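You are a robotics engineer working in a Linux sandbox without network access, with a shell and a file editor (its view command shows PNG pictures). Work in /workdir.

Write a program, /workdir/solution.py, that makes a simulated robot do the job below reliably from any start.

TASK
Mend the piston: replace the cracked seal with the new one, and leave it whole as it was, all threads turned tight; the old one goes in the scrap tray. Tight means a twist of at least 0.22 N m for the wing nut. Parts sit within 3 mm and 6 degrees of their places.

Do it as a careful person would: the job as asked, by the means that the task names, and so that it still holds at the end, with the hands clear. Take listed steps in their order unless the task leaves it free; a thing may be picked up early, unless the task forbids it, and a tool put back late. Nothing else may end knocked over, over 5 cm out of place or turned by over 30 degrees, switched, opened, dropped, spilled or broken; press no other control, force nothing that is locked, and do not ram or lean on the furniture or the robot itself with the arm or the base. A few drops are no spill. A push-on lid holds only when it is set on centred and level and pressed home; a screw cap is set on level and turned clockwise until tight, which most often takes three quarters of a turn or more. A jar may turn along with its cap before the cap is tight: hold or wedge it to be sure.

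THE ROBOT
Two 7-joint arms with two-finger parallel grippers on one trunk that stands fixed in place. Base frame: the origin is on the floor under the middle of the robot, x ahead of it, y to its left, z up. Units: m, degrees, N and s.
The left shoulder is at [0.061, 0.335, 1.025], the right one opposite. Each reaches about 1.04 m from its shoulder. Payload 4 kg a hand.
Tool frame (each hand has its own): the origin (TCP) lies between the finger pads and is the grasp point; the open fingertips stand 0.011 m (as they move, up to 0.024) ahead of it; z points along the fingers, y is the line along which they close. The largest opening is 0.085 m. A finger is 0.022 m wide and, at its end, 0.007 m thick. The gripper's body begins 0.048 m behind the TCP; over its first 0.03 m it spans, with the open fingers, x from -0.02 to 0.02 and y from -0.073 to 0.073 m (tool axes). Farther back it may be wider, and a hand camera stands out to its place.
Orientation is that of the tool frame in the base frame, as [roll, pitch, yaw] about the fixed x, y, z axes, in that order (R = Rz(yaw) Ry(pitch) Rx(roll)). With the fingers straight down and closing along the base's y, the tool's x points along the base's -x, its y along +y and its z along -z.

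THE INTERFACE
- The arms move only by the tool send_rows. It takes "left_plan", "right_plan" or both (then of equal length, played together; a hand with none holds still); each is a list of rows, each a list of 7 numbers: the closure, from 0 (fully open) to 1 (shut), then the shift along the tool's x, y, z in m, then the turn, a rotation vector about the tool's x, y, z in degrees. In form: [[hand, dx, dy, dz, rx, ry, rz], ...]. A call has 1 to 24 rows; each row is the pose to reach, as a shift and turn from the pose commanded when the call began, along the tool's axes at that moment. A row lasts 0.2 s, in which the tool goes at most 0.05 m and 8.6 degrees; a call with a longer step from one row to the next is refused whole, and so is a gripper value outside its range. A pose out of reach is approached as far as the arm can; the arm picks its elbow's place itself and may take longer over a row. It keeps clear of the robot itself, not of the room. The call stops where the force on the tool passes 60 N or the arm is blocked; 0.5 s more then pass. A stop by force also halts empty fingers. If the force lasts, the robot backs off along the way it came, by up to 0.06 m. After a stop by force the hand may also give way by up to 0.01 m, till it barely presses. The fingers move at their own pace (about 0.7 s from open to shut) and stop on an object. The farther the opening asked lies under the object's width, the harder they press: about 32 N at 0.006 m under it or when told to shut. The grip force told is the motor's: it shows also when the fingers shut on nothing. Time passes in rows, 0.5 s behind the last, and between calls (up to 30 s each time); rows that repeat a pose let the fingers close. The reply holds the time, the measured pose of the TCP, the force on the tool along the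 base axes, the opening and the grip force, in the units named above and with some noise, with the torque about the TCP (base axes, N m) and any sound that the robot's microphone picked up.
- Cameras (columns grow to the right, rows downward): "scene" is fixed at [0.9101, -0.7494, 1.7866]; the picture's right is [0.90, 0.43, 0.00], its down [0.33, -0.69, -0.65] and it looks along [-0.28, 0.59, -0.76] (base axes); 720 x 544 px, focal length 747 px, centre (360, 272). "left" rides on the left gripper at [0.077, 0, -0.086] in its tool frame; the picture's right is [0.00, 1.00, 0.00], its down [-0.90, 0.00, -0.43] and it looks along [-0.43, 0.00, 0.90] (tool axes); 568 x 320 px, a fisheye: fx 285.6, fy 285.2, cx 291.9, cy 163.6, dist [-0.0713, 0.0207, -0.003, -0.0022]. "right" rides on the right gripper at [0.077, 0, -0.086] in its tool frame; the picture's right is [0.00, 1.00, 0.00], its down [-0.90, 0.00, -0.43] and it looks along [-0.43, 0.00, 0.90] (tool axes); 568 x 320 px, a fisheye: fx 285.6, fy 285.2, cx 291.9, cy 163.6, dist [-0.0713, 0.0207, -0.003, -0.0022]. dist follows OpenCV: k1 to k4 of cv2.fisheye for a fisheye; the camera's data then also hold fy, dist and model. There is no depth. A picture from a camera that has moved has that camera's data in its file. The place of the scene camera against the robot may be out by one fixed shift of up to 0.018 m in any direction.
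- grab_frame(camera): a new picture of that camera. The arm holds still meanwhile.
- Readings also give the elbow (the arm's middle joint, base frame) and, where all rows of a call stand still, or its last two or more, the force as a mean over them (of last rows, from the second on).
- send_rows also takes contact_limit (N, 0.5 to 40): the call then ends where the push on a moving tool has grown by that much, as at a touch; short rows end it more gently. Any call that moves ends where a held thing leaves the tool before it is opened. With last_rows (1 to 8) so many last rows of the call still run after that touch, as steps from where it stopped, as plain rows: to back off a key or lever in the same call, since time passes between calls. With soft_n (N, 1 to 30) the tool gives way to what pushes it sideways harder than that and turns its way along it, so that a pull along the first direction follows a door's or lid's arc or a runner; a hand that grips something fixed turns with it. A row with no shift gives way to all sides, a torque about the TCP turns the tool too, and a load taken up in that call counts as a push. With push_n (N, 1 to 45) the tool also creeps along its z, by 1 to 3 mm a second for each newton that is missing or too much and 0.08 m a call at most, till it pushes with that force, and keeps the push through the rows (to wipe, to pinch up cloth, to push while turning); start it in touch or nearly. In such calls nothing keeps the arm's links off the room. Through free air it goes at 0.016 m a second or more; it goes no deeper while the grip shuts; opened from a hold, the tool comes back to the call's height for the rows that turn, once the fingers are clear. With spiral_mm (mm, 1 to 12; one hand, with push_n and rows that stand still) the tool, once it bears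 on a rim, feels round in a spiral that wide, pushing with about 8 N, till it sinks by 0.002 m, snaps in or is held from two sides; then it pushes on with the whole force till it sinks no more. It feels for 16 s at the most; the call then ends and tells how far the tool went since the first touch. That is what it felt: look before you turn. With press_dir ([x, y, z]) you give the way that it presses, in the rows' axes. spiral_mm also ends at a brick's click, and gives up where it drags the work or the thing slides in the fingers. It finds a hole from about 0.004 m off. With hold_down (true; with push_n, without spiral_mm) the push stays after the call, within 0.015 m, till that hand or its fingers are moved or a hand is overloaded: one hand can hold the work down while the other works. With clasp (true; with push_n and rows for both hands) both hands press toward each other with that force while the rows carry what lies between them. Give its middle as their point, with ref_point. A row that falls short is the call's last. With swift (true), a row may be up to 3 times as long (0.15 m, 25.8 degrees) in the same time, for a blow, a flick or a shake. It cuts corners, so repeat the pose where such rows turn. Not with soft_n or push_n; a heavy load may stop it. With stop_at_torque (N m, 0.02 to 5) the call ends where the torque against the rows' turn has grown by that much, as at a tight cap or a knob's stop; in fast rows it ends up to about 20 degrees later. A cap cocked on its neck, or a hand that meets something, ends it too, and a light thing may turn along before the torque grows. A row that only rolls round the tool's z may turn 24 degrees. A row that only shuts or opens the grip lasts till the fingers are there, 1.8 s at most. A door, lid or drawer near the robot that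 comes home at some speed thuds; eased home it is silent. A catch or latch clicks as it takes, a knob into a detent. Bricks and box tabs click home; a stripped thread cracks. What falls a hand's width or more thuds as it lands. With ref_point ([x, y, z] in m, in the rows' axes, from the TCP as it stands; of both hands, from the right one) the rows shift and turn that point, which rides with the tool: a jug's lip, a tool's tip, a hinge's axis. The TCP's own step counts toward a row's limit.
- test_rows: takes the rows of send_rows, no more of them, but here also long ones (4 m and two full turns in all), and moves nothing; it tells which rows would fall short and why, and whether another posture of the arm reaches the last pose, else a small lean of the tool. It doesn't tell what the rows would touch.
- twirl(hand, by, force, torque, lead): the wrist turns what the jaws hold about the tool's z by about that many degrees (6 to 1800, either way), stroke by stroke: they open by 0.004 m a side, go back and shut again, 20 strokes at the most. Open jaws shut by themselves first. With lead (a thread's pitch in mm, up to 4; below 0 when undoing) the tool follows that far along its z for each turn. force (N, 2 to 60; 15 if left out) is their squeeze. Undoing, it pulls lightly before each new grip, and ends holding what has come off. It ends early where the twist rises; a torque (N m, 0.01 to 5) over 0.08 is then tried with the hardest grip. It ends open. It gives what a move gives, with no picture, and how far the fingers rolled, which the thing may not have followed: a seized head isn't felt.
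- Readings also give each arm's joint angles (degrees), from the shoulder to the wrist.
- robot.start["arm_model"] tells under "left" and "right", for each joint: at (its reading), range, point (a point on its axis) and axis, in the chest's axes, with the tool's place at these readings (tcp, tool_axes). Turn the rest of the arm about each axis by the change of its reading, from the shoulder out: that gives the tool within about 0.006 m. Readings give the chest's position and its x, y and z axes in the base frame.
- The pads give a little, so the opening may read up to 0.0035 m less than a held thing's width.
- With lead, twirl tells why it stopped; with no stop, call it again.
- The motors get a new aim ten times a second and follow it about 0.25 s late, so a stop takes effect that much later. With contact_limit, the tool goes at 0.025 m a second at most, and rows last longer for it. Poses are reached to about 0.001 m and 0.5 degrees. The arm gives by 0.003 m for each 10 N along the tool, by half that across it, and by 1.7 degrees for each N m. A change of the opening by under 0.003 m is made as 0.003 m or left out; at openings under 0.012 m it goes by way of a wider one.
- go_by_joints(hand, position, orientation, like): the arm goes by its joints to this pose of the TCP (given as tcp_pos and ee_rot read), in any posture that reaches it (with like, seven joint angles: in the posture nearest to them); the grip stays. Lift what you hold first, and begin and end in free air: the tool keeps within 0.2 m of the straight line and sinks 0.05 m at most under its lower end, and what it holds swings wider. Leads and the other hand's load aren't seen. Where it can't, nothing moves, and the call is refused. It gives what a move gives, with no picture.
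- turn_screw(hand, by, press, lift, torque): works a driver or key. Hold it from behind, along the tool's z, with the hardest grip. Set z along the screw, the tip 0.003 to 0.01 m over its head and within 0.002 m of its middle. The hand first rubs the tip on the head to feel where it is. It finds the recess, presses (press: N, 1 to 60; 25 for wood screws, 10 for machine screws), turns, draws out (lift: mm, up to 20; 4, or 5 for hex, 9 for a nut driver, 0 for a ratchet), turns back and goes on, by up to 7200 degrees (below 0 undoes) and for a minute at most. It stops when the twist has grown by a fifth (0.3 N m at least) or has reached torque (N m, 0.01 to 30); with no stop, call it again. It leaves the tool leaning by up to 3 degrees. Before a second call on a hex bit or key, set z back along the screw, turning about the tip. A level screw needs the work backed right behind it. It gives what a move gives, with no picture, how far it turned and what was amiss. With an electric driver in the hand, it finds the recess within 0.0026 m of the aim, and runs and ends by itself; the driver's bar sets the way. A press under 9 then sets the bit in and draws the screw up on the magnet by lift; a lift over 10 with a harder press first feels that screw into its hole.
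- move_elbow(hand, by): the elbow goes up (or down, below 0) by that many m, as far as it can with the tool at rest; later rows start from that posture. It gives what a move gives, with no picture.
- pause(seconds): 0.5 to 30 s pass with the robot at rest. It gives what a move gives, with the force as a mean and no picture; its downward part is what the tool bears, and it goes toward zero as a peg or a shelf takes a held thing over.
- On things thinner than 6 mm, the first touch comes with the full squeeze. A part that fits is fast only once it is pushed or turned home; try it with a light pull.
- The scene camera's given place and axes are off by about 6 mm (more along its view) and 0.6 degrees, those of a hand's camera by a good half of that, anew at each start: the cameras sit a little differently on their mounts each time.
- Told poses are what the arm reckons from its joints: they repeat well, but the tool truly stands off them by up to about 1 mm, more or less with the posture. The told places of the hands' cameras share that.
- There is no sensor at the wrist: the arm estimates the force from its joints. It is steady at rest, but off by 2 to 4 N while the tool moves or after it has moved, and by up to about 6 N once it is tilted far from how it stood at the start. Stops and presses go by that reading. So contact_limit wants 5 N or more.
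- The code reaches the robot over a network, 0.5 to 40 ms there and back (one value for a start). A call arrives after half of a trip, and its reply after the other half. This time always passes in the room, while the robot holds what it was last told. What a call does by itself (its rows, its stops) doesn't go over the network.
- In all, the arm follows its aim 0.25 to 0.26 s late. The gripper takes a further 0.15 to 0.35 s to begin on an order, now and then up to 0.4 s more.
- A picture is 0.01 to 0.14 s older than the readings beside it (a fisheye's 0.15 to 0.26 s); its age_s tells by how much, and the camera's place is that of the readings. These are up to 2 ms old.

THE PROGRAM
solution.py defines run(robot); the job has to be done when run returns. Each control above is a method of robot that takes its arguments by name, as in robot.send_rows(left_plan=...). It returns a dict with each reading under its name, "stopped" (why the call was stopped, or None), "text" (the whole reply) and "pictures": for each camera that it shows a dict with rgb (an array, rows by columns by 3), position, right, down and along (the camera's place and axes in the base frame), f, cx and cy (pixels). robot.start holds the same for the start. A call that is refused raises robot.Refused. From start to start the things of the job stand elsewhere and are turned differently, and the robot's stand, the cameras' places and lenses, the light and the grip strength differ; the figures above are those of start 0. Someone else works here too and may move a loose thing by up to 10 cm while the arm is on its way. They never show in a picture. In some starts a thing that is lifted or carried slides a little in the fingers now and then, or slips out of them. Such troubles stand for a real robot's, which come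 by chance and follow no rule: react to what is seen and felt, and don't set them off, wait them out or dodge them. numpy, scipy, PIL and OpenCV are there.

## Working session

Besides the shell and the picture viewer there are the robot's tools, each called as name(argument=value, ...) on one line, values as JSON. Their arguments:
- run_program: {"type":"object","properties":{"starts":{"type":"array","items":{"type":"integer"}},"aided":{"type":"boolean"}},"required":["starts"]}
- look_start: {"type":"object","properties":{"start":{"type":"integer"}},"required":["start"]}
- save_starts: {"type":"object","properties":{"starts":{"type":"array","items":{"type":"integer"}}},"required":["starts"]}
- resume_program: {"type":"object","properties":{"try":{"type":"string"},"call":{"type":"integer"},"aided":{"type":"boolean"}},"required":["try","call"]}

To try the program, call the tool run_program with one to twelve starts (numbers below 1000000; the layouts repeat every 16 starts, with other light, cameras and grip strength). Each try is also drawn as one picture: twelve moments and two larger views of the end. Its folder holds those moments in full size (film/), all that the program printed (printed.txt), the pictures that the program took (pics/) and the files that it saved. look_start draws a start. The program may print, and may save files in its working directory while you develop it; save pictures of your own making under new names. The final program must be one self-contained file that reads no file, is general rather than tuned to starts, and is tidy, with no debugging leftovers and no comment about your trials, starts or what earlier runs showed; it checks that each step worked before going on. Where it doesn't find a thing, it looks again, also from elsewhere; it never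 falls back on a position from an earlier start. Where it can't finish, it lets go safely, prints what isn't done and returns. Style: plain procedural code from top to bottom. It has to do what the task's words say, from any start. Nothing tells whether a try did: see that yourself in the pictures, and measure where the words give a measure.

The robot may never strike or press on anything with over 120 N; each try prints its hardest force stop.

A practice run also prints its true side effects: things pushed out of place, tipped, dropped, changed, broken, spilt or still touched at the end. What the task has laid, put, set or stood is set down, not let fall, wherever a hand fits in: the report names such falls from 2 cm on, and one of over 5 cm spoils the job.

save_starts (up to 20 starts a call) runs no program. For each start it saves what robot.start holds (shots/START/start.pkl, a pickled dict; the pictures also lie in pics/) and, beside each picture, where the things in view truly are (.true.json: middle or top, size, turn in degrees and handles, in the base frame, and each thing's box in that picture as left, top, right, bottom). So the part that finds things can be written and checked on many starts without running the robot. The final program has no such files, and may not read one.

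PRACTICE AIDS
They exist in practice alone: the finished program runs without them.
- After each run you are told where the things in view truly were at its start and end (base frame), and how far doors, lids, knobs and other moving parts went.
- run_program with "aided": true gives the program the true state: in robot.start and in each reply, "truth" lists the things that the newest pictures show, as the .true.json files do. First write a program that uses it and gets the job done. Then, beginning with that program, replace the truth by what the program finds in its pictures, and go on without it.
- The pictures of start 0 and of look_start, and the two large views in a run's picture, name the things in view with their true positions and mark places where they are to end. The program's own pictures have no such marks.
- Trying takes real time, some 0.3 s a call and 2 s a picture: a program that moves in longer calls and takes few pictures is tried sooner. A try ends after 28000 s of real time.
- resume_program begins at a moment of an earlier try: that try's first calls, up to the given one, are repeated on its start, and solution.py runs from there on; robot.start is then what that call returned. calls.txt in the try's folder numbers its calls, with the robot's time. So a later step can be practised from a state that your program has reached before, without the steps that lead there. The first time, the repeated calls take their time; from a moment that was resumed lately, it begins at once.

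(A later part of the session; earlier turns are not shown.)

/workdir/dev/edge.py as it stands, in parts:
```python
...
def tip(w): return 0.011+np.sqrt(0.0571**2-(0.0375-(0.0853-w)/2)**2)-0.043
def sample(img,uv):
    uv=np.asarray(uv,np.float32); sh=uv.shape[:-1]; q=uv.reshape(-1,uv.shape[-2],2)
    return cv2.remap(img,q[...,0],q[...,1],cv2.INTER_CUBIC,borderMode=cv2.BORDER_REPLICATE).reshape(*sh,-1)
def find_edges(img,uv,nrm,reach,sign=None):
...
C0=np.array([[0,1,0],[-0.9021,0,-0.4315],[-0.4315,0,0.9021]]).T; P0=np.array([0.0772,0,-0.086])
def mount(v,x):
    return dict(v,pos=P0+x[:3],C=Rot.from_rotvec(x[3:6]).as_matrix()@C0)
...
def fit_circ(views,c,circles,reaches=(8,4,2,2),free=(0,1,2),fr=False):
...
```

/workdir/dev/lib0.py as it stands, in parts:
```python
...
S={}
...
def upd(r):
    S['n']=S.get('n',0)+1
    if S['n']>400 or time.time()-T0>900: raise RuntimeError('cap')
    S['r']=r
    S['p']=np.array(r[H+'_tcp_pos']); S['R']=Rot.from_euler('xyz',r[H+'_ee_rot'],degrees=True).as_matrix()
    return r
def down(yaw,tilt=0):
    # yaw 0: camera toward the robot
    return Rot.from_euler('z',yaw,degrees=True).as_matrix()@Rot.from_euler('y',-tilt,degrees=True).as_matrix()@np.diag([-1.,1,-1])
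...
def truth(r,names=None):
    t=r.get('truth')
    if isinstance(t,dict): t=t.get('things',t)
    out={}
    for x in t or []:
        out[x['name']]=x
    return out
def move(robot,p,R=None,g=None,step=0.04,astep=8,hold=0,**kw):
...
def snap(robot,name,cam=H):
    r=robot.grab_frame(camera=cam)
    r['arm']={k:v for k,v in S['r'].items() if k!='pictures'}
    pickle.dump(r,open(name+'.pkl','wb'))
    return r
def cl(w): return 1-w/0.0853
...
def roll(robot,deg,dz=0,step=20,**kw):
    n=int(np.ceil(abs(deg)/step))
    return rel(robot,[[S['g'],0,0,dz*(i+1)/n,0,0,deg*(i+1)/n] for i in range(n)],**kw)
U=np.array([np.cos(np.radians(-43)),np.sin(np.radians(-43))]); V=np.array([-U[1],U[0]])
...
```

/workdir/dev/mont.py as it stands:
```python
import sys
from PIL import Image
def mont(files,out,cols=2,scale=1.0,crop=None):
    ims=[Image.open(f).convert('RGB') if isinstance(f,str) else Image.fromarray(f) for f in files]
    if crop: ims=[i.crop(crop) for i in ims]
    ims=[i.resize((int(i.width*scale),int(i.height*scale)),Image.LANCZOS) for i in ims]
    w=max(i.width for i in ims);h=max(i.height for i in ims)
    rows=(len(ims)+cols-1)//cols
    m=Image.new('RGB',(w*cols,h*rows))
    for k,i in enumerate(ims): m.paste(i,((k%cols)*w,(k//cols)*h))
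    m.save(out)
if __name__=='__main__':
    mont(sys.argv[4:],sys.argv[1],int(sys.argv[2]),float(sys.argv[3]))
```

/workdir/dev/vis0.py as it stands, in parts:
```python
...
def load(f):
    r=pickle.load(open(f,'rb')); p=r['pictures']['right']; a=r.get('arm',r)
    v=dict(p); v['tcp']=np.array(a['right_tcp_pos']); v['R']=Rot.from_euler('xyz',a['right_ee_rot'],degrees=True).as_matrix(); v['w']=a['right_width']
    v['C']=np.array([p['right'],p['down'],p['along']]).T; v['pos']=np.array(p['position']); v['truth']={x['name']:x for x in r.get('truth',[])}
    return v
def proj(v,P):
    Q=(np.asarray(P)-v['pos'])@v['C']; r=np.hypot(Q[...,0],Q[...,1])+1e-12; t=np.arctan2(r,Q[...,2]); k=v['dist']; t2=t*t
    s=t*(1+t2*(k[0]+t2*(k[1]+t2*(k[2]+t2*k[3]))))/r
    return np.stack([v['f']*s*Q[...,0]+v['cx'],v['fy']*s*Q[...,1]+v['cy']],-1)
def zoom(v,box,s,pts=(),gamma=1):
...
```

```bash
cd /workdir; cat > dev/joint.py <<'EOF'
import sys; sys.path.insert(0,'dev')
from edge import *
from mont import mont
np.set_printoptions(precision=2,suppress=True,linewidth=150)
def pads(w,g):
    hf,hb,T,dz,gap,lean,dz2,gap2=g
    z=tip(w)+(dz if w>0.06 else dz2); gap=gap if w>0.06 else gap2; P=[];N=[];D=[]
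    for s in (-1,1):
        for a,b,n,k in (((hf,.001,0),(hf,T-.001,0),(0,0,1),6),((hf-.002,0,0),(-hb+.002,0,0),(0,-1,0),10),((-hb,0,-.003),(-hb,lean,-.033),(0,-1,0),14),((hf,T,-.001),(hf,T,-.006),(0,1,0),4)):
            q=np.linspace(a,b,k); P.append((q+[0,w/2+gap,z])*[1,s,1]); N.append(np.tile(np.array(n)*[1,s,1],(k,1))); D.append(np.tile((np.array(b)-a)*[1,s,1]/np.linalg.norm(np.array(b)-a),(k,1)))
    return np.concatenate(P),np.concatenate(N),np.concatenate(D)
def fix2(v,x):
    Rt=v['C']@C0.T; U,_,Vt=np.linalg.svd(Rt); Rt=U@Vt; t=v['pos']-Rt@P0
    return dict(v,pos=t+Rt@(P0+x[:3]),C=Rt@Rot.from_rotvec(x[3:6]).as_matrix()@C0)
data=[]
for s in (17,18,19,20,23,27):
    L=lambda n: load(f'runs/012_start{s}/{n}.pkl')
    data.append(dict(g=[[L(n) for n in ('s0','s1','s2','s3','s4','p0')],[L('p1')]],v=[L(n) for n in ('p0','p1','p2')],s=[L(n) for n in ('s1','s2','s3')]))
L=lambda n: load(f'runs/003_start0/{n}.pkl')
data.append(dict(g=[[L(n) for n in ('a0','a1','a2','a3','a4','a5')]],v=[L(n) for n in ('a0','a1','a2','a3','a4','a5')],s=[]))
X=np.zeros((len(data),9))
for d,x in zip(data,X): x[6:]=d['v'][0]['truth']['backing plate']['centre']; x[8]=0.8295
C=X[:,6:].copy()
G=np.array([.011,.011,.007,0,0,0,0,0,0.024]); G0=G.copy()
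a=np.linspace(0,2*np.pi,72,endpoint=False); E=np.stack([np.cos(a),np.sin(a),0*a],1)
for reach in (14,8,4,3,2,2):
    obs=[]
    for k,(d,x) in enumerate(zip(data,X)):
        for vs in d['g']:
            w=np.mean([v['w'] for v in vs]); img=np.mean([v['rgb'] for v in vs],0).astype(np.float32); P,N,D=pads(w,G[:8])
            m=mount(vs[0],x); uv=proj(m,P); t=proj(m,P+1e-4*D)-uv; n=t[:,::-1]*[1,-1]; n/=np.linalg.norm(n,axis=1)[:,None]
            n*=np.sign(((proj(m,P+1e-4*N)-uv)*n).sum(1))[:,None]
            off,g=find_edges(img,uv,n,reach,1); obs.append((k,0,vs[0],w,uv+n*off[:,None],n,np.minimum(g/10,1)))
        if reach<9:
          for v in d['v']:
            uv=proj(fix2(v,x),x[6:]+E*G[8]); t=np.roll(uv,-1,0)-np.roll(uv,1,0); n=t[:,::-1]*[1,-1]; n/=np.linalg.norm(n,axis=1)[:,None]
            off,g=find_edges(v['rgb'].astype(np.float32),uv,n,reach); obs.append((k,1,v,0,uv+n*off[:,None],n,0.5*np.minimum(g/15,1)))
    def f(y):
        G=y[:9]; X=y[9:].reshape(-1,9); out=[]
        for k,kind,v,w,e,n,wt in obs:
            uv=proj(mount(v,X[k]),pads(w,G[:8])[0]) if kind==0 else proj(fix2(v,X[k]),X[k,6:]+E*G[8])
            out.append(((uv-e)*n).sum(1)*wt)
        return np.concatenate(out+[(X[:,:3]/0.004*.3).ravel(),(X[:,3:6]/0.006*.6).ravel(),((X[:,6:]-C)/0.001*.5).ravel(),(G-G0)/0.002*.3,[(G[0]-G[1])*1e4]])
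    y=least_squares(f,np.r_[G,X.ravel()],loss='soft_l1',f_scale=0.5,x_scale=0.001,max_nfev=8).x; G=y[:9]; X=y[9:].reshape(-1,9)
print('hf,hb,T,dz,gap,lean,dz2,gap2,R',G*1e3)
for x,c in zip(X,C): print(x[:3]*1e3,np.degrees(x[3:6]),(x[6:]-c)*1e3)
r=f(y); i=0
for k,kind,v,w,e,n,wt in obs[:5]: print(kind,np.median(abs(r[i:i+len(e)])).round(2), r[i:i+34] if kind==0 else ''); i+=len(e)
v=data[3]['v'][1]; x=X[3]
mont([zoom(v,(130,90,450,320),4,[proj(mount(v,x),pads(v['w'],G[:8])[0]),proj(fix2(v,x),x[6:]+E*G[8])],0.6)],'w/a.png',1,1)
pickle.dump(X,open('w/X.pkl','wb'))
EOF
time python3 dev/joint.py
```

```text
hf,hb,T,dz,gap,lean,dz2,gap2,R [10.23 10.23  7.97 -6.61  1.88 -0.21 -5.97  1.05 25.34]
[ -0.37   0.76 -12.56] [0.22 0.86 0.31] [ 0.43  0.55 -0.46]
[  3.38   4.49 -12.44] [0.21 0.73 0.14] [ 0.51  1.53 -0.27]
[ 1.2  -0.36 -9.01] [-0.21  1.09 -0.28] [ 0.6   0.16 -2.45]
[  1.47  -1.43 -12.46] [-0.08  1.21  0.19] [0.53 1.09 0.46]
[-0.02  3.96 -8.87] [0.06 0.98 0.26] [-0.4   0.01 -0.92]
[  3.42   4.54 -14.9 ] [-0.26  1.31 -0.49] [-0.1   0.84  0.65]
[ 0.43 -1.03 -2.2 ] [-0.56  0.31 -0.32] [ 0.27  1.59 -0.85]
0 0.17 [ 0.08  0.09  0.19  0.14 -0.27 -0.19  0.17 -0.05  0.06 -0.07  0.2  -0.06 -0.06 -0.22  0.18  0.71  0.44  0.03 -0.08 -0.09 -0.1  -0.09 -0.1  -0.24
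 -0.3  -0.32 -0.45 -0.5  -0.64 -0.69 -0.55 -0.87 -0.74 -0.63]
0 0.22 [ 0.15  0.06 -0.12 -0.51 -0.51  0.13  0.64  0.2   0.22  0.12  0.21  0.36  0.52  0.07  0.2   0.45  0.7   0.41  0.05  0.32 -0.02  0.22 -0.14  0.14
  0.19 -0.01  0.14 -0.2  -0.03  0.07  0.55  0.39  0.39  0.46]
1 0.21 
1 0.27 
1 0.26 
real	0m19.364s
user	0m21.664s
sys	0m0.301s
```

View /workdir/w/a.png

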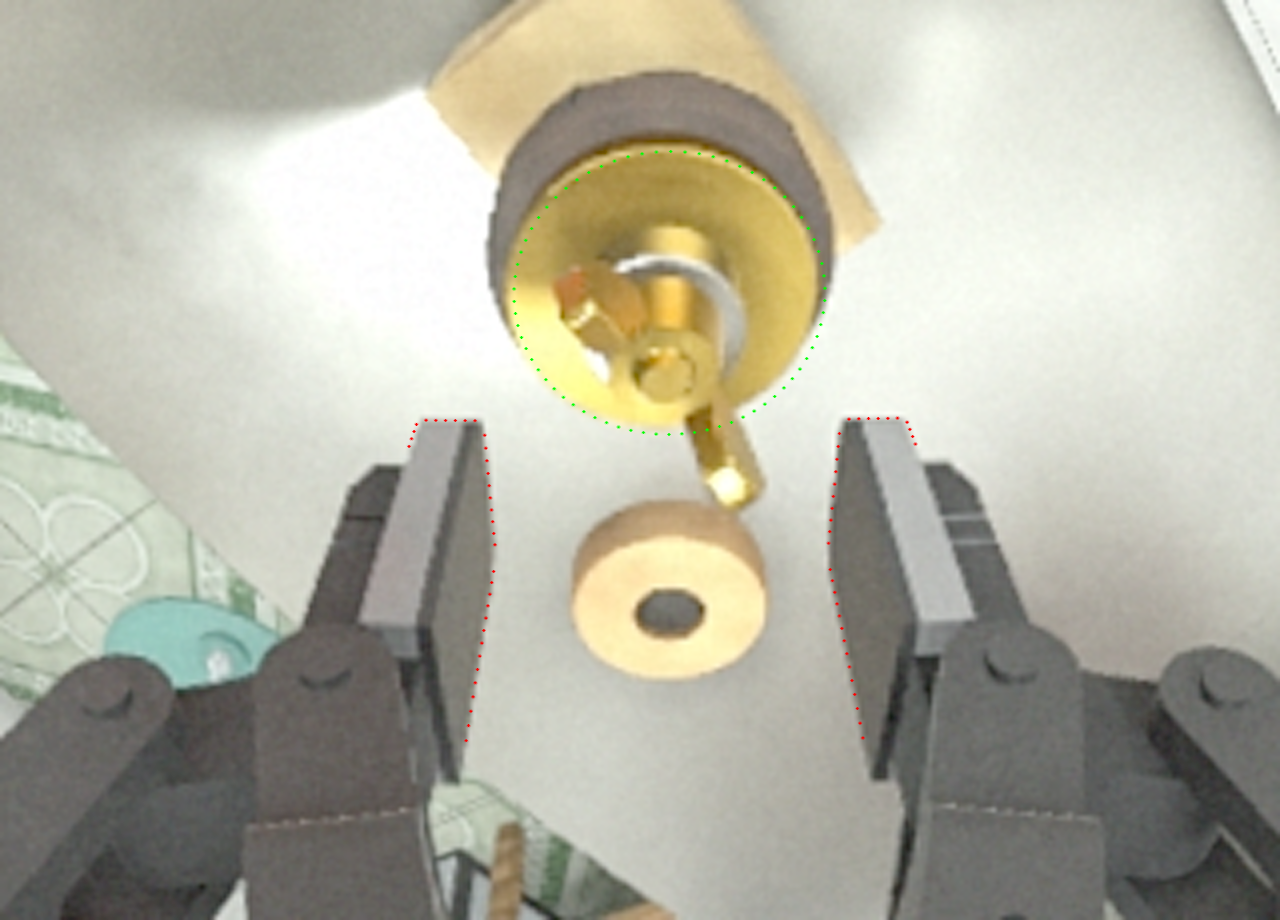

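```bash
cd /workdir; python3 - <<'EOF'
import sys; sys.path.insert(0,'dev')
from edge import *; from mont import mont
np.set_printoptions(precision=1,suppress=True,linewidth=150)
a=np.linspace(0,2*np.pi,72,endpoint=False); E=np.stack([np.cos(a),np.sin(a),0*a],1)
ims=[]
fs=[f'003_start0/a{k}' for k in range(7)]+['007_start0/plate_on','007_start0/sleeve_on']+[f'012_start{s}/p{k}' for s in (17,20,23) for k in range(3)]
for f in fs:
    v=load(f'runs/{f}.pkl'); c=np.array([0.677,-0.0753,0.8295])
    best=None
    for dx in (-.004,0,.004):
      for dy in (-.004,0,.004):
        x,r=fit_circ([v],c+[dx,dy,0],[(0.024,0)],reaches=(5,3,2))
        if best is None or r<best[1]: best=(x,r)
    x,r=best
    print(f,'tool-frame err',1e3*v['R'].T@(x[:3]-c),'res',round(r,2),'true in tool',1e3*v['R'].T@(c-v['tcp']),'age',v['age_s'])
    u=proj(v,x[:3]).astype(int)
    if len(ims)<8 and f[-1] in '02n': ims.append(zoom(v,(u[0]-60,u[1]-60,u[0]+60,u[1]+60),3,[proj(v,x[:3]+E*.024)]))
mont(ims,'w/a.png',4,1)
EOF
```

```text
003_start0/a0 tool-frame err [-0.6 -0.3 -8.3] res 0.17 true in tool [-30.4  -0.3 150.8] age 0.177
003_start0/a1 tool-frame err [ 1.6  0.9 -3.7] res 0.27 true in tool [ 0.1 -0.9 89.8] age 0.192
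003_start0/a2 tool-frame err [ 4.8  1.1 -6.5] res 0.13 true in tool [ 0.2 -0.  55.6] age 0.198
003_start0/a3 tool-frame err [ 4.8 -1.8 -6.9] res 0.17 true in tool [-0.2  0.4 55.4] age 0.199
003_start0/a4 tool-frame err [ 1.7 -2.7 -6.3] res 0.13 true in tool [ 0.2  0.8 91.8] age 0.18
003_start0/a5 tool-frame err [ 0.9 -0.5 -5.6] res 0.22 true in tool [-0.6 -0.1 89.4] age 0.172
003_start0/a6 tool-frame err [ 2.2  1.3 -4. ] res 0.17 true in tool [  1.   -1.6 120.1] age 0.192
007_start0/plate_on tool-frame err [-1.4 -2.8  1. ] res 0.19 true in tool [-0.5  0.5 69.5] age 0.189
007_start0/sleeve_on tool-frame err [-9.9  0.4  8.3] res 0.21 true in tool [ 0.6 -0.2 69.2] age 0.188
012_start17/p0 tool-frame err [-7.5 -4.2  9.9] res 0.21 true in tool [ 0.8 -1.3 90.5] age 0.183
012_start17/p1 tool-frame err [-6.9  3.3  3.3] res 0.1 true in tool [-1.3 -0.2 71. ] age 0.18
012_start17/p2 tool-frame err [-3.1 -1.4 -2.4] res 0.11 true in tool [ 0.2 -0.4 71.2] age 0.168
012_start20/p0 tool-frame err [-2.   3.   0.5] res 0.27 true in tool [ 1.1 -3.  91.1] age 0.185
012_start20/p1 tool-frame err [-1.1 -1.7 -2.8] res 0.2 true in tool [-0.1  0.7 70.3] age 0.166
012_start20/p2 tool-frame err [0.3 0.6 1.8] res 0.12 true in tool [-0.1  1.  69.9] age 0.17
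012_start23/p0 tool-frame err [ 1.1 -2.6 -1.6] res 0.22 true in tool [-0.2 -2.6 90.8] age 0.202
012_start23/p1 tool-frame err [ 2.7 -4.4 -1.5] res 0.17 true in tool [ 0.4 -0.2 70.9] age 0.218
012_start23/p2 tool-frame err [-1.3  4.2  1.1] res 0.15 true in tool [-0.  -0.2 70.5] age 0.201
```

View /workdir/w/a.png

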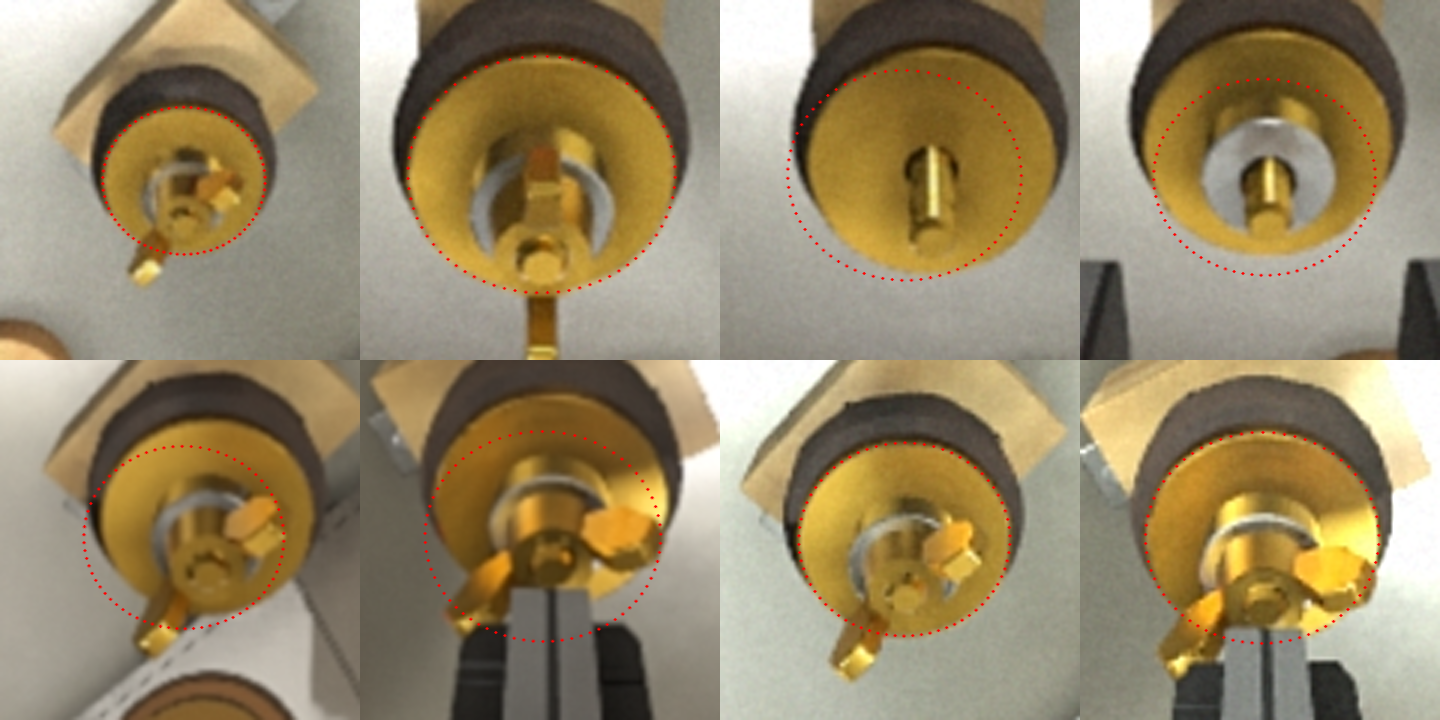

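```bash
cd /workdir; cat dev/lib0.py > solution.py; cat >> solution.py <<'EOF'
def run(robot):
    r=upd(robot.start); S['g']=0
    T=truth(r); c=np.array(T['wing nut']['centre'])
    for hand,p,o,like in (('left',[0.36,0.42,1.10],[180,0,-150],[-28,1,-11,96,0,83,165]),('right',[0.53,-0.28,1.06],[180,0,180],[-26,26,-51,80,20,83,156])):
        try:
            r=upd(robot.go_by_joints(hand=hand,position=p,orientation=o,like=like)); print(r['clock'],r[hand+'_tcp_pos'],r[hand+'_joint angles'],r['stopped'])
        except robot.Refused as e: print('refused',e)
    def look(p,R,name,g=None):
        r=move(robot,p,R,g=g,hold=4); snap(robot,name)
    for k,y in enumerate((-0.28,-0.21,-0.14,-0.07,0.0)):
        look([0.53,y,1.06],down(0,10),f's{k}')
    r=move(robot,[c[0],c[1],0.94],down(0)); a=[r[H+'_tcp_pos']]
    for k in range(2): r=upd(robot.pause(seconds=0.5)); a.append(r[H+'_tcp_pos'])
    print(a)
    snap(robot,'p0')
    k=1
    for yaw,z,w in ((0,.895,.0853),(-90,.895,.06),(-90,.95,.04),(-180,.95,.0853),(-180,.895,.025),(-270,.895,.0853),(-270,.95,.0),(-135,.92,0.0853)):
        look([c[0],c[1],z],down(yaw),f'p{k}',cl(w)); k+=1
    look([c[0]+0.02,c[1],0.90],down(0,20),'p9',0)
    look([c[0]-0.03,c[1],0.91],down(-180,-20),'p10',0)
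EOF
```

```text
(no output)
```

run_program(starts=[21,30,24,25], aided=true)

```text
start 21: the program ran to its end; ended at 65 s after 37 calls; force stops 0; side effects: none; picture: runs/013_start21/film.png
truly, at the start (base frame, m): new seal middle [0.886, -0.248, 0.729], turned -75.0 degrees; backing plate middle [0.712, -0.11, 0.825], turned -43.0 degrees; spacer sleeve middle [0.712, -0.11, 0.835], turned -43.0 degrees; wing nut middle [0.712, -0.11, 0.852], turned -43.0 degrees; cracked seal middle [0.712, -0.11, 0.811], turned -43.0 degrees; scrap top [0.538, 0.011, 0.724], turned -43.0 degrees; piston body middle [0.712, -0.11, 0.791], turned -43.0 degrees; scrap tray middle [0.538, 0.011, 0.731], turned -43.0 degrees
truly, at the end (base frame, m): new seal middle [0.886, -0.248, 0.729], turned -75.0 degrees; backing plate middle [0.712, -0.11, 0.825], turned -43.0 degrees; spacer sleeve middle [0.712, -0.11, 0.835], turned -43.0 degrees; wing nut middle [0.712, -0.11, 0.852], turned -43.0 degrees; cracked seal middle [0.712, -0.11, 0.811], turned -43.0 degrees; scrap top [0.538, 0.011, 0.724], turned -43.0 degrees; piston body middle [0.712, -0.11, 0.791], turned -43.0 degrees; piston leaflet middle [0.784, 0.063, 0.853], turned -36.0 degrees; scrap tray middle [0.538, 0.011, 0.731], turned -43.0 degrees
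3.7 [0.3598, 0.4199, 1.1] [-14.6, -0.1, 2.6, 96.7, -0.3, 83.2, 167.4] None
19.5 [0.5296, -0.2797, 1.0596] [-24.0, 31.0, -52.6, 74.3, 24.1, 86.1, 153.8] None
[[0.7118, -0.1094, 0.9392], [0.712, -0.1096, 0.9399], [0.712, -0.1096, 0.9398]]

start 30: the program ran to its end; ended at 53 s after 37 calls; force stops 0; side effects: none; picture: runs/013_start30/film.png
truly, at the start (base frame, m): new seal middle [0.617, -0.004, 0.729], turned 28.0 degrees; backing plate middle [0.677, -0.075, 0.825], turned -43.0 degrees; spacer sleeve middle [0.677, -0.075, 0.835], turned -43.0 degrees; wing nut middle [0.677, -0.075, 0.852], turned -43.0 degrees; cracked seal middle [0.677, -0.075, 0.811], turned -43.0 degrees; scrap top [0.503, 0.046, 0.724], turned -43.0 degrees; scrap tray middle [0.503, 0.046, 0.731], turned -43.0 degrees; piston body middle [0.677, -0.075, 0.791], turned -43.0 degrees
truly, at the end (base frame, m): new seal middle [0.617, -0.004, 0.729], turned 28.0 degrees; backing plate middle [0.677, -0.075, 0.825], turned -43.0 degrees; spacer sleeve middle [0.677, -0.075, 0.835], turned -43.0 degrees; wing nut middle [0.677, -0.075, 0.852], turned -43.0 degrees; cracked seal middle [0.677, -0.075, 0.811], turned -43.0 degrees; scrap top [0.503, 0.046, 0.724], turned -43.0 degrees; piston body middle [0.677, -0.075, 0.791], turned -43.0 degrees; piston leaflet middle [0.832, 0.014, 0.853], turned -49.0 degrees; scrap tray middle [0.503, 0.046, 0.731], turned -43.0 degrees
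2.1 [0.3596, 0.42, 1.1003] [-29.2, 0.4, -12.2, 96.2, -0.1, 83.4, 166.8] None
9.3 [0.5305, -0.2799, 1.0603] [-24.3, 31.2, -53.4, 74.3, 24.7, 86.1, 153.5] None
[[0.6762, -0.0743, 0.9403], [0.6761, -0.0748, 0.9399], [0.6761, -0.0748, 0.9399]]

start 24: the program ran to its end; ended at 48 s after 37 calls; force stops 0; side effects: none; picture: runs/013_start24/film.png
truly, at the start (base frame, m): new seal middle [0.842, -0.289, 0.729], turned -153.0 degrees; backing plate middle [0.677, -0.075, 0.825], turned -43.0 degrees; spacer sleeve middle [0.677, -0.075, 0.835], turned -43.0 degrees; wing nut middle [0.677, -0.075, 0.852], turned -43.0 degrees; cracked seal middle [0.677, -0.075, 0.811], turned -43.0 degrees; scrap top [0.503, 0.047, 0.724], turned -43.0 degrees; scrap tray middle [0.503, 0.047, 0.731], turned -43.0 degrees; piston body middle [0.677, -0.075, 0.791], turned -43.0 degrees
truly, at the end (base frame, m): new seal middle [0.842, -0.289, 0.729], turned -153.0 degrees; backing plate middle [0.677, -0.075, 0.825], turned -43.0 degrees; spacer sleeve middle [0.677, -0.075, 0.835], turned -43.0 degrees; wing nut middle [0.677, -0.075, 0.852], turned -43.0 degrees; cracked seal middle [0.677, -0.075, 0.811], turned -43.0 degrees; scrap top [0.503, 0.047, 0.724], turned -43.0 degrees; piston body middle [0.677, -0.075, 0.791], turned -43.0 degrees; piston leaflet middle [0.813, 0.08, 0.853], turned -41.0 degrees; scrap tray middle [0.503, 0.047, 0.731], turned -43.0 degrees
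2.7 [0.3596, 0.4204, 1.1002] [-20.2, 0.1, -3.3, 96.4, 0.1, 83.4, 166.7] None
4.5 [0.53, -0.2794, 1.0606] [-24.4, 31.4, -53.9, 74.1, 25.0, 86.5, 153.4] None
[[0.6768, -0.0749, 0.9405], [0.6767, -0.0752, 0.9403], [0.6767, -0.0752, 0.9403]]

start 25: the program ran to its end; ended at 52 s after 37 calls; force stops 0; side effects: none; picture: runs/013_start25/film.png
truly, at the start (base frame, m): new seal middle [0.768, -0.324, 0.729], turned 156.0 degrees; backing plate middle [0.712, -0.11, 0.825], turned -43.0 degrees; spacer sleeve middle [0.712, -0.11, 0.835], turned -43.0 degrees; wing nut middle [0.712, -0.11, 0.852], turned -43.0 degrees; cracked seal middle [0.712, -0.11, 0.811], turned -43.0 degrees; scrap top [0.538, 0.011, 0.724], turned -43.0 degrees; scrap tray middle [0.538, 0.011, 0.731], turned -43.0 degrees
truly, at the end (base frame, m): new seal middle [0.768, -0.324, 0.729], turned 156.0 degrees; backing plate middle [0.712, -0.11, 0.825], turned -43.0 degrees; spacer sleeve middle [0.712, -0.11, 0.835], turned -43.0 degrees; wing nut middle [0.712, -0.11, 0.852], turned -43.0 degrees; cracked seal middle [0.712, -0.11, 0.811], turned -43.0 degrees; scrap top [0.538, 0.011, 0.724], turned -43.0 degrees; piston body middle [0.712, -0.11, 0.791], turned -43.0 degrees; piston leaflet middle [0.882, 0.009, 0.853], turned -40.0 degrees; scrap tray middle [0.538, 0.011, 0.731], turned -43.0 degrees
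2.6 [0.3597, 0.4202, 1.1] [-22.9, 0.2, -5.8, 96.4, 0.0, 83.3, 167.1] None
4.7 [0.5298, -0.2798, 1.0598] [-24.3, 31.4, -53.8, 74.2, 25.0, 86.4, 153.2] None
[[0.7124, -0.1104, 0.9405], [0.7124, -0.1102, 0.9405], [0.7124, -0.1102, 0.9405]]
```

```bash
cd /workdir; cat > dev/joint.py <<'EOF'
import sys; sys.path.insert(0,'dev')
from edge import *
from mont import mont
np.set_printoptions(precision=2,suppress=True,linewidth=170)
def pads(w,g):
    hf,T,dz,gap,lean,dz2,gap2=g; hb=hf
    z=tip(w)+dz+dz2*(tip(w)-0.011)/0.014; gap=gap+gap2*(1-w/0.085); P=[];N=[];D=[]
    for s in (-1,1):
        for a,b,n,k in (((hf,.001,0),(hf,T-.001,0),(0,0,1),6),((hf-.002,0,0),(-hb+.002,0,0),(0,-1,0),10),((-hb,0,-.003),(-hb,lean,-.033),(0,-1,0),14),((hf,T,-.001),(hf,T,-.006),(0,1,0),4)):
            q=np.linspace(a,b,k); P.append((q+[0,w/2+gap,z])*[1,s,1]); N.append(np.tile(np.array(n)*[1,s,1],(k,1))); D.append(np.tile((np.array(b)-a)*[1,s,1]/np.linalg.norm(np.array(b)-a),(k,1)))
    return np.concatenate(P),np.concatenate(N),np.concatenate(D)
def fix2(v,x):
    return dict(v,pos=v['tcp']+v['R']@(P0+x[:3]),C=v['R']@Rot.from_rotvec(x[3:6]).as_matrix()@C0)
data=[]
for s in (21,30,24,25):
    L=lambda n: load(f'runs/013_start{s}/{n}.pkl')
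    data.append(dict(g=[[L(n) for n in ('s0','s1','s2','s3','s4','p0','p1','p4','p6','p8')],[L('p2')],[L('p3')]],v=[L(f'p{k}') for k in range(11) if k not in (5,)]))
X=np.zeros((len(data),9))
for d,x in zip(data,X): x[6:]=d['v'][0]['truth']['backing plate']['centre']; x[8]=0.8293
C=X[:,6:].copy()
G=np.array([.011,.007,0,0,0,0,0,0.024]); G0=G.copy()
a=np.linspace(0,2*np.pi,72,endpoint=False); E=np.stack([np.cos(a),np.sin(a),0*a],1)
for it,reach in enumerate((14,8,4,6,4,3,2,2)):
    obs=[]
    for k,(d,x) in enumerate(zip(data,X)):
        for vs in d['g']:
            w=np.mean([v['w'] for v in vs]); img=np.mean([v['rgb'] for v in vs],0).astype(np.float32); P,N,D=pads(w,G[:7])
            m=mount(vs[0],x); uv=proj(m,P); t=proj(m,P+1e-4*D)-uv; n=t[:,::-1]*[1,-1]; n/=np.linalg.norm(n,axis=1)[:,None]
            n*=np.sign(((proj(m,P+1e-4*N)-uv)*n).sum(1))[:,None]
            off,g=find_edges(img,uv,n,reach,1); obs.append((k,0,vs[0],w,uv+n*off[:,None],n,np.minimum(g/10,1)))
        if it>2:
          for v in d['v']:
            uv=proj(fix2(v,x),x[6:]+E*G[7]); t=np.roll(uv,-1,0)-np.roll(uv,1,0); n=t[:,::-1]*[1,-1]; n/=np.linalg.norm(n,axis=1)[:,None]
            off,g=find_edges(v['rgb'].astype(np.float32),uv,n,reach); obs.append((k,1,v,0,uv+n*off[:,None],n,0.3*np.minimum(g/15,1)))
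    def f(y):
        G=y[:8]; X=y[8:].reshape(-1,9); out=[]
        for k,kind,v,w,e,n,wt in obs:
            uv=proj(mount(v,X[k]),pads(w,G[:7])[0]) if kind==0 else proj(fix2(v,X[k]),X[k,6:]+E*G[7])
            out.append(((uv-e)*n).sum(1)*wt)
        return np.concatenate(out+[(X[:,:3]/0.004*.3).ravel(),(X[:,3:6]/0.006*(.6 if it>2 else 6)).ravel(),((X[:,6:]-C)/0.001*.8).ravel(),(G-G0)/0.002*.3])
    y=least_squares(f,np.r_[G,X.ravel()],loss='soft_l1',f_scale=0.3,x_scale=0.001,max_nfev=10).x; G=y[:8]; X=y[8:].reshape(-1,9)
print('hf,T,dz,gap,lean,dz2,gap2,R',G*1e3)
for x,c in zip(X,C): print(x[:3]*1e3,np.degrees(x[3:6]),(x[6:]-c)*1e3)
r=f(y); i=0; o=[]
for k,kind,v,w,e,n,wt in obs: o.append(round(float(np.median(abs(r[i:i+len(e)])))/(1 if kind==0 else .3),2)); i+=len(e)
print(o)
for d,x in zip(data,X):
    print([tuple((1e3*(fit_circ([fix2(v,x)],x[6:],[(G[7],0)],reaches=(3,2),free=(0,1))[0][:2]-x[6:8])).round(1).tolist()) for v in d['v']])
ims=[]
for k,j in ((0,1),(1,2),(2,5),(3,3)):
    v=data[k]['v'][j]; x=X[k]
    ims.append(zoom(v,(140,100,440,320),2.4,[proj(mount(v,x),pads(v['w'],G[:7])[0]),proj(fix2(v,x),x[6:]+E*G[7])],0.7))
mont(ims,'w/a.png',2,1)
pickle.dump(X,open('w/X.pkl','wb'))
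EOF
time python3 dev/joint.py
```

```text
hf,T,dz,gap,lean,dz2,gap2,R [ 9.65  7.46 -2.26 -0.67 -0.06 -0.32  0.63 23.85]
[ 4.27 -1.05 -5.59] [-0.47 -0.34 -0.16] [ 0.11 -0.24 -0.28]
[-4.9   0.44 -2.01] [-0.12 -0.11 -0.16] [ 0.   -0.25  0.19]
[-2.43 -0.99  3.9 ] [-0.16  0.01 -0.14] [0.56 0.44 0.95]
[-0.46 -1.71 -8.77] [ 0.01 -0.03  0.21] [ 0.53 -0.59 -0.46]
[0.19, 0.14, 0.23, 0.32, 0.32, 0.26, 0.36, 0.24, 0.4, 0.4, 0.23, 0.31, 0.23, 0.12, 0.12, 0.14, 0.3, 0.2, 0.3, 0.46, 0.17, 0.3, 0.28, 0.34, 0.38, 0.39, 0.14, 0.25, 0.2, 0.26, 0.3, 0.28, 0.28, 0.33, 0.2, 0.29, 0.27, 0.39, 0.79, 0.13, 0.1, 0.12, 0.23, 0.32, 0.3, 0.22, 0.38, 0.38, 0.28, 0.31, 0.39, 0.32]
[(-0.1, 0.2), (-0.0, 0.2), (-0.1, 0.0), (-0.1, -0.4), (0.3, -0.1), (-0.1, 0.2), (0.2, -0.4), (-0.0, 0.2), (-0.2, 0.0), (-0.0, -0.0)]
[(-0.2, 0.1), (-0.1, -0.0), (0.1, 0.2), (-0.2, -0.6), (0.0, -0.1), (-0.1, 0.3), (-0.2, -0.1), (-0.1, 0.3), (0.1, 0.1), (0.3, -0.1)]
[(-0.1, -0.0), (0.1, -0.1), (0.1, 0.1), (0.1, -0.3), (0.2, 0.2), (-0.1, -0.3), (0.0, -0.4), (-0.1, 0.0), (-0.2, 0.1), (0.0, 1.0)]
[(-0.1, 0.1), (-0.0, 0.2), (0.3, 0.0), (0.1, 0.1), (0.5, 0.1), (-0.0, 0.2), (0.1, 0.1), (-0.3, 0.1), (-0.0, -0.3), (-0.3, -0.1)]
real	0m17.028s
user	0m19.892s
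sys	0m0.421s
```

View /workdir/w/a.png

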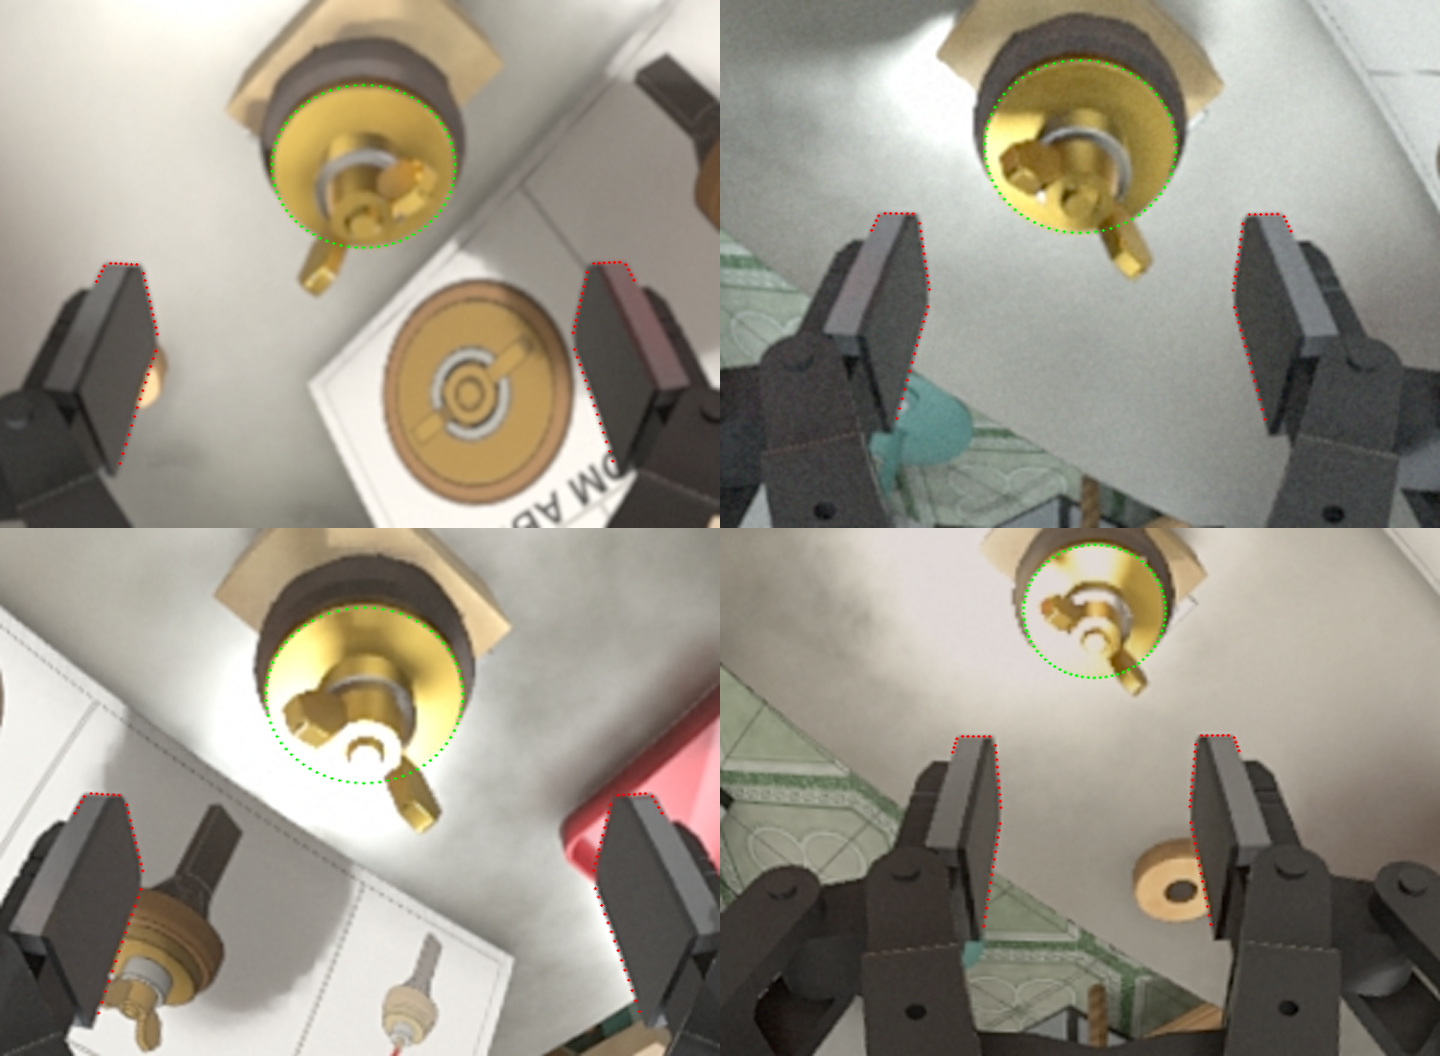

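```bash
cd /workdir; cat > dev/geo.py <<'EOF'
import sys; sys.path.insert(0,'dev')
from edge import *
from mont import mont
np.set_printoptions(precision=2,suppress=True,linewidth=170)
X=pickle.load(open('w/X.pkl','rb'))
def fix2(v,x): return dict(v,pos=v['tcp']+v['R']@(P0+x[:3]),C=v['R']@Rot.from_rotvec(x[3:6]).as_matrix()@C0)
# rectify wing plane
ims=[]
u=np.array([np.cos(np.radians(-43)),np.sin(np.radians(-43)),0]); n=np.array([-u[1],u[0],0])
for k,s in ((1,30),(3,25)):
    v=fix2(load(f'runs/013_start{s}/p8.pkl'),X[k]); c=X[k,6:].copy(); c[2]=0.8412
    side=np.sign((v['pos']-c)@n)
    for off in (0.00225,):
        a,b=np.meshgrid(np.arange(-.026,.026,1e-4),np.arange(.028,-.012,-1e-4))
        P=c+a[...,None]*u+b[...,None]*[0,0,1]+n*side*off
        im=np.clip(sample(v['rgb'].astype(np.float32),proj(v,P)),0,255).astype(np.uint8).copy()
        for g in range(-25,26,5): cv2.line(im,(260+g*10,0),(260+g*10,400),(0,0,255) if g else (255,0,0),1)
        for g in range(-10,28,5): cv2.line(im,(0,280-g*10),(520,280-g*10),(0,0,255) if g else (255,0,0),1)
        ims.append(im)
    v=fix2(load(f'runs/013_start{s}/p1.pkl'),X[k])
    a,b=np.meshgrid(np.arange(-.026,.026,1e-4),np.arange(.02,-.02,-1e-4))
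    P=c+a[...,None]*u+b[...,None]*n+[0,0,0.0135]
    im=np.clip(sample(v['rgb'].astype(np.float32),proj(v,P)),0,255).astype(np.uint8).copy()
    for r in (30,43,88): cv2.circle(im,(260,200),r,(0,0,255),1)
    ims.append(im)
mont(ims,'w/a.png',2,1)
EOF
python3 dev/geo.py
```

```text
(no output)
```

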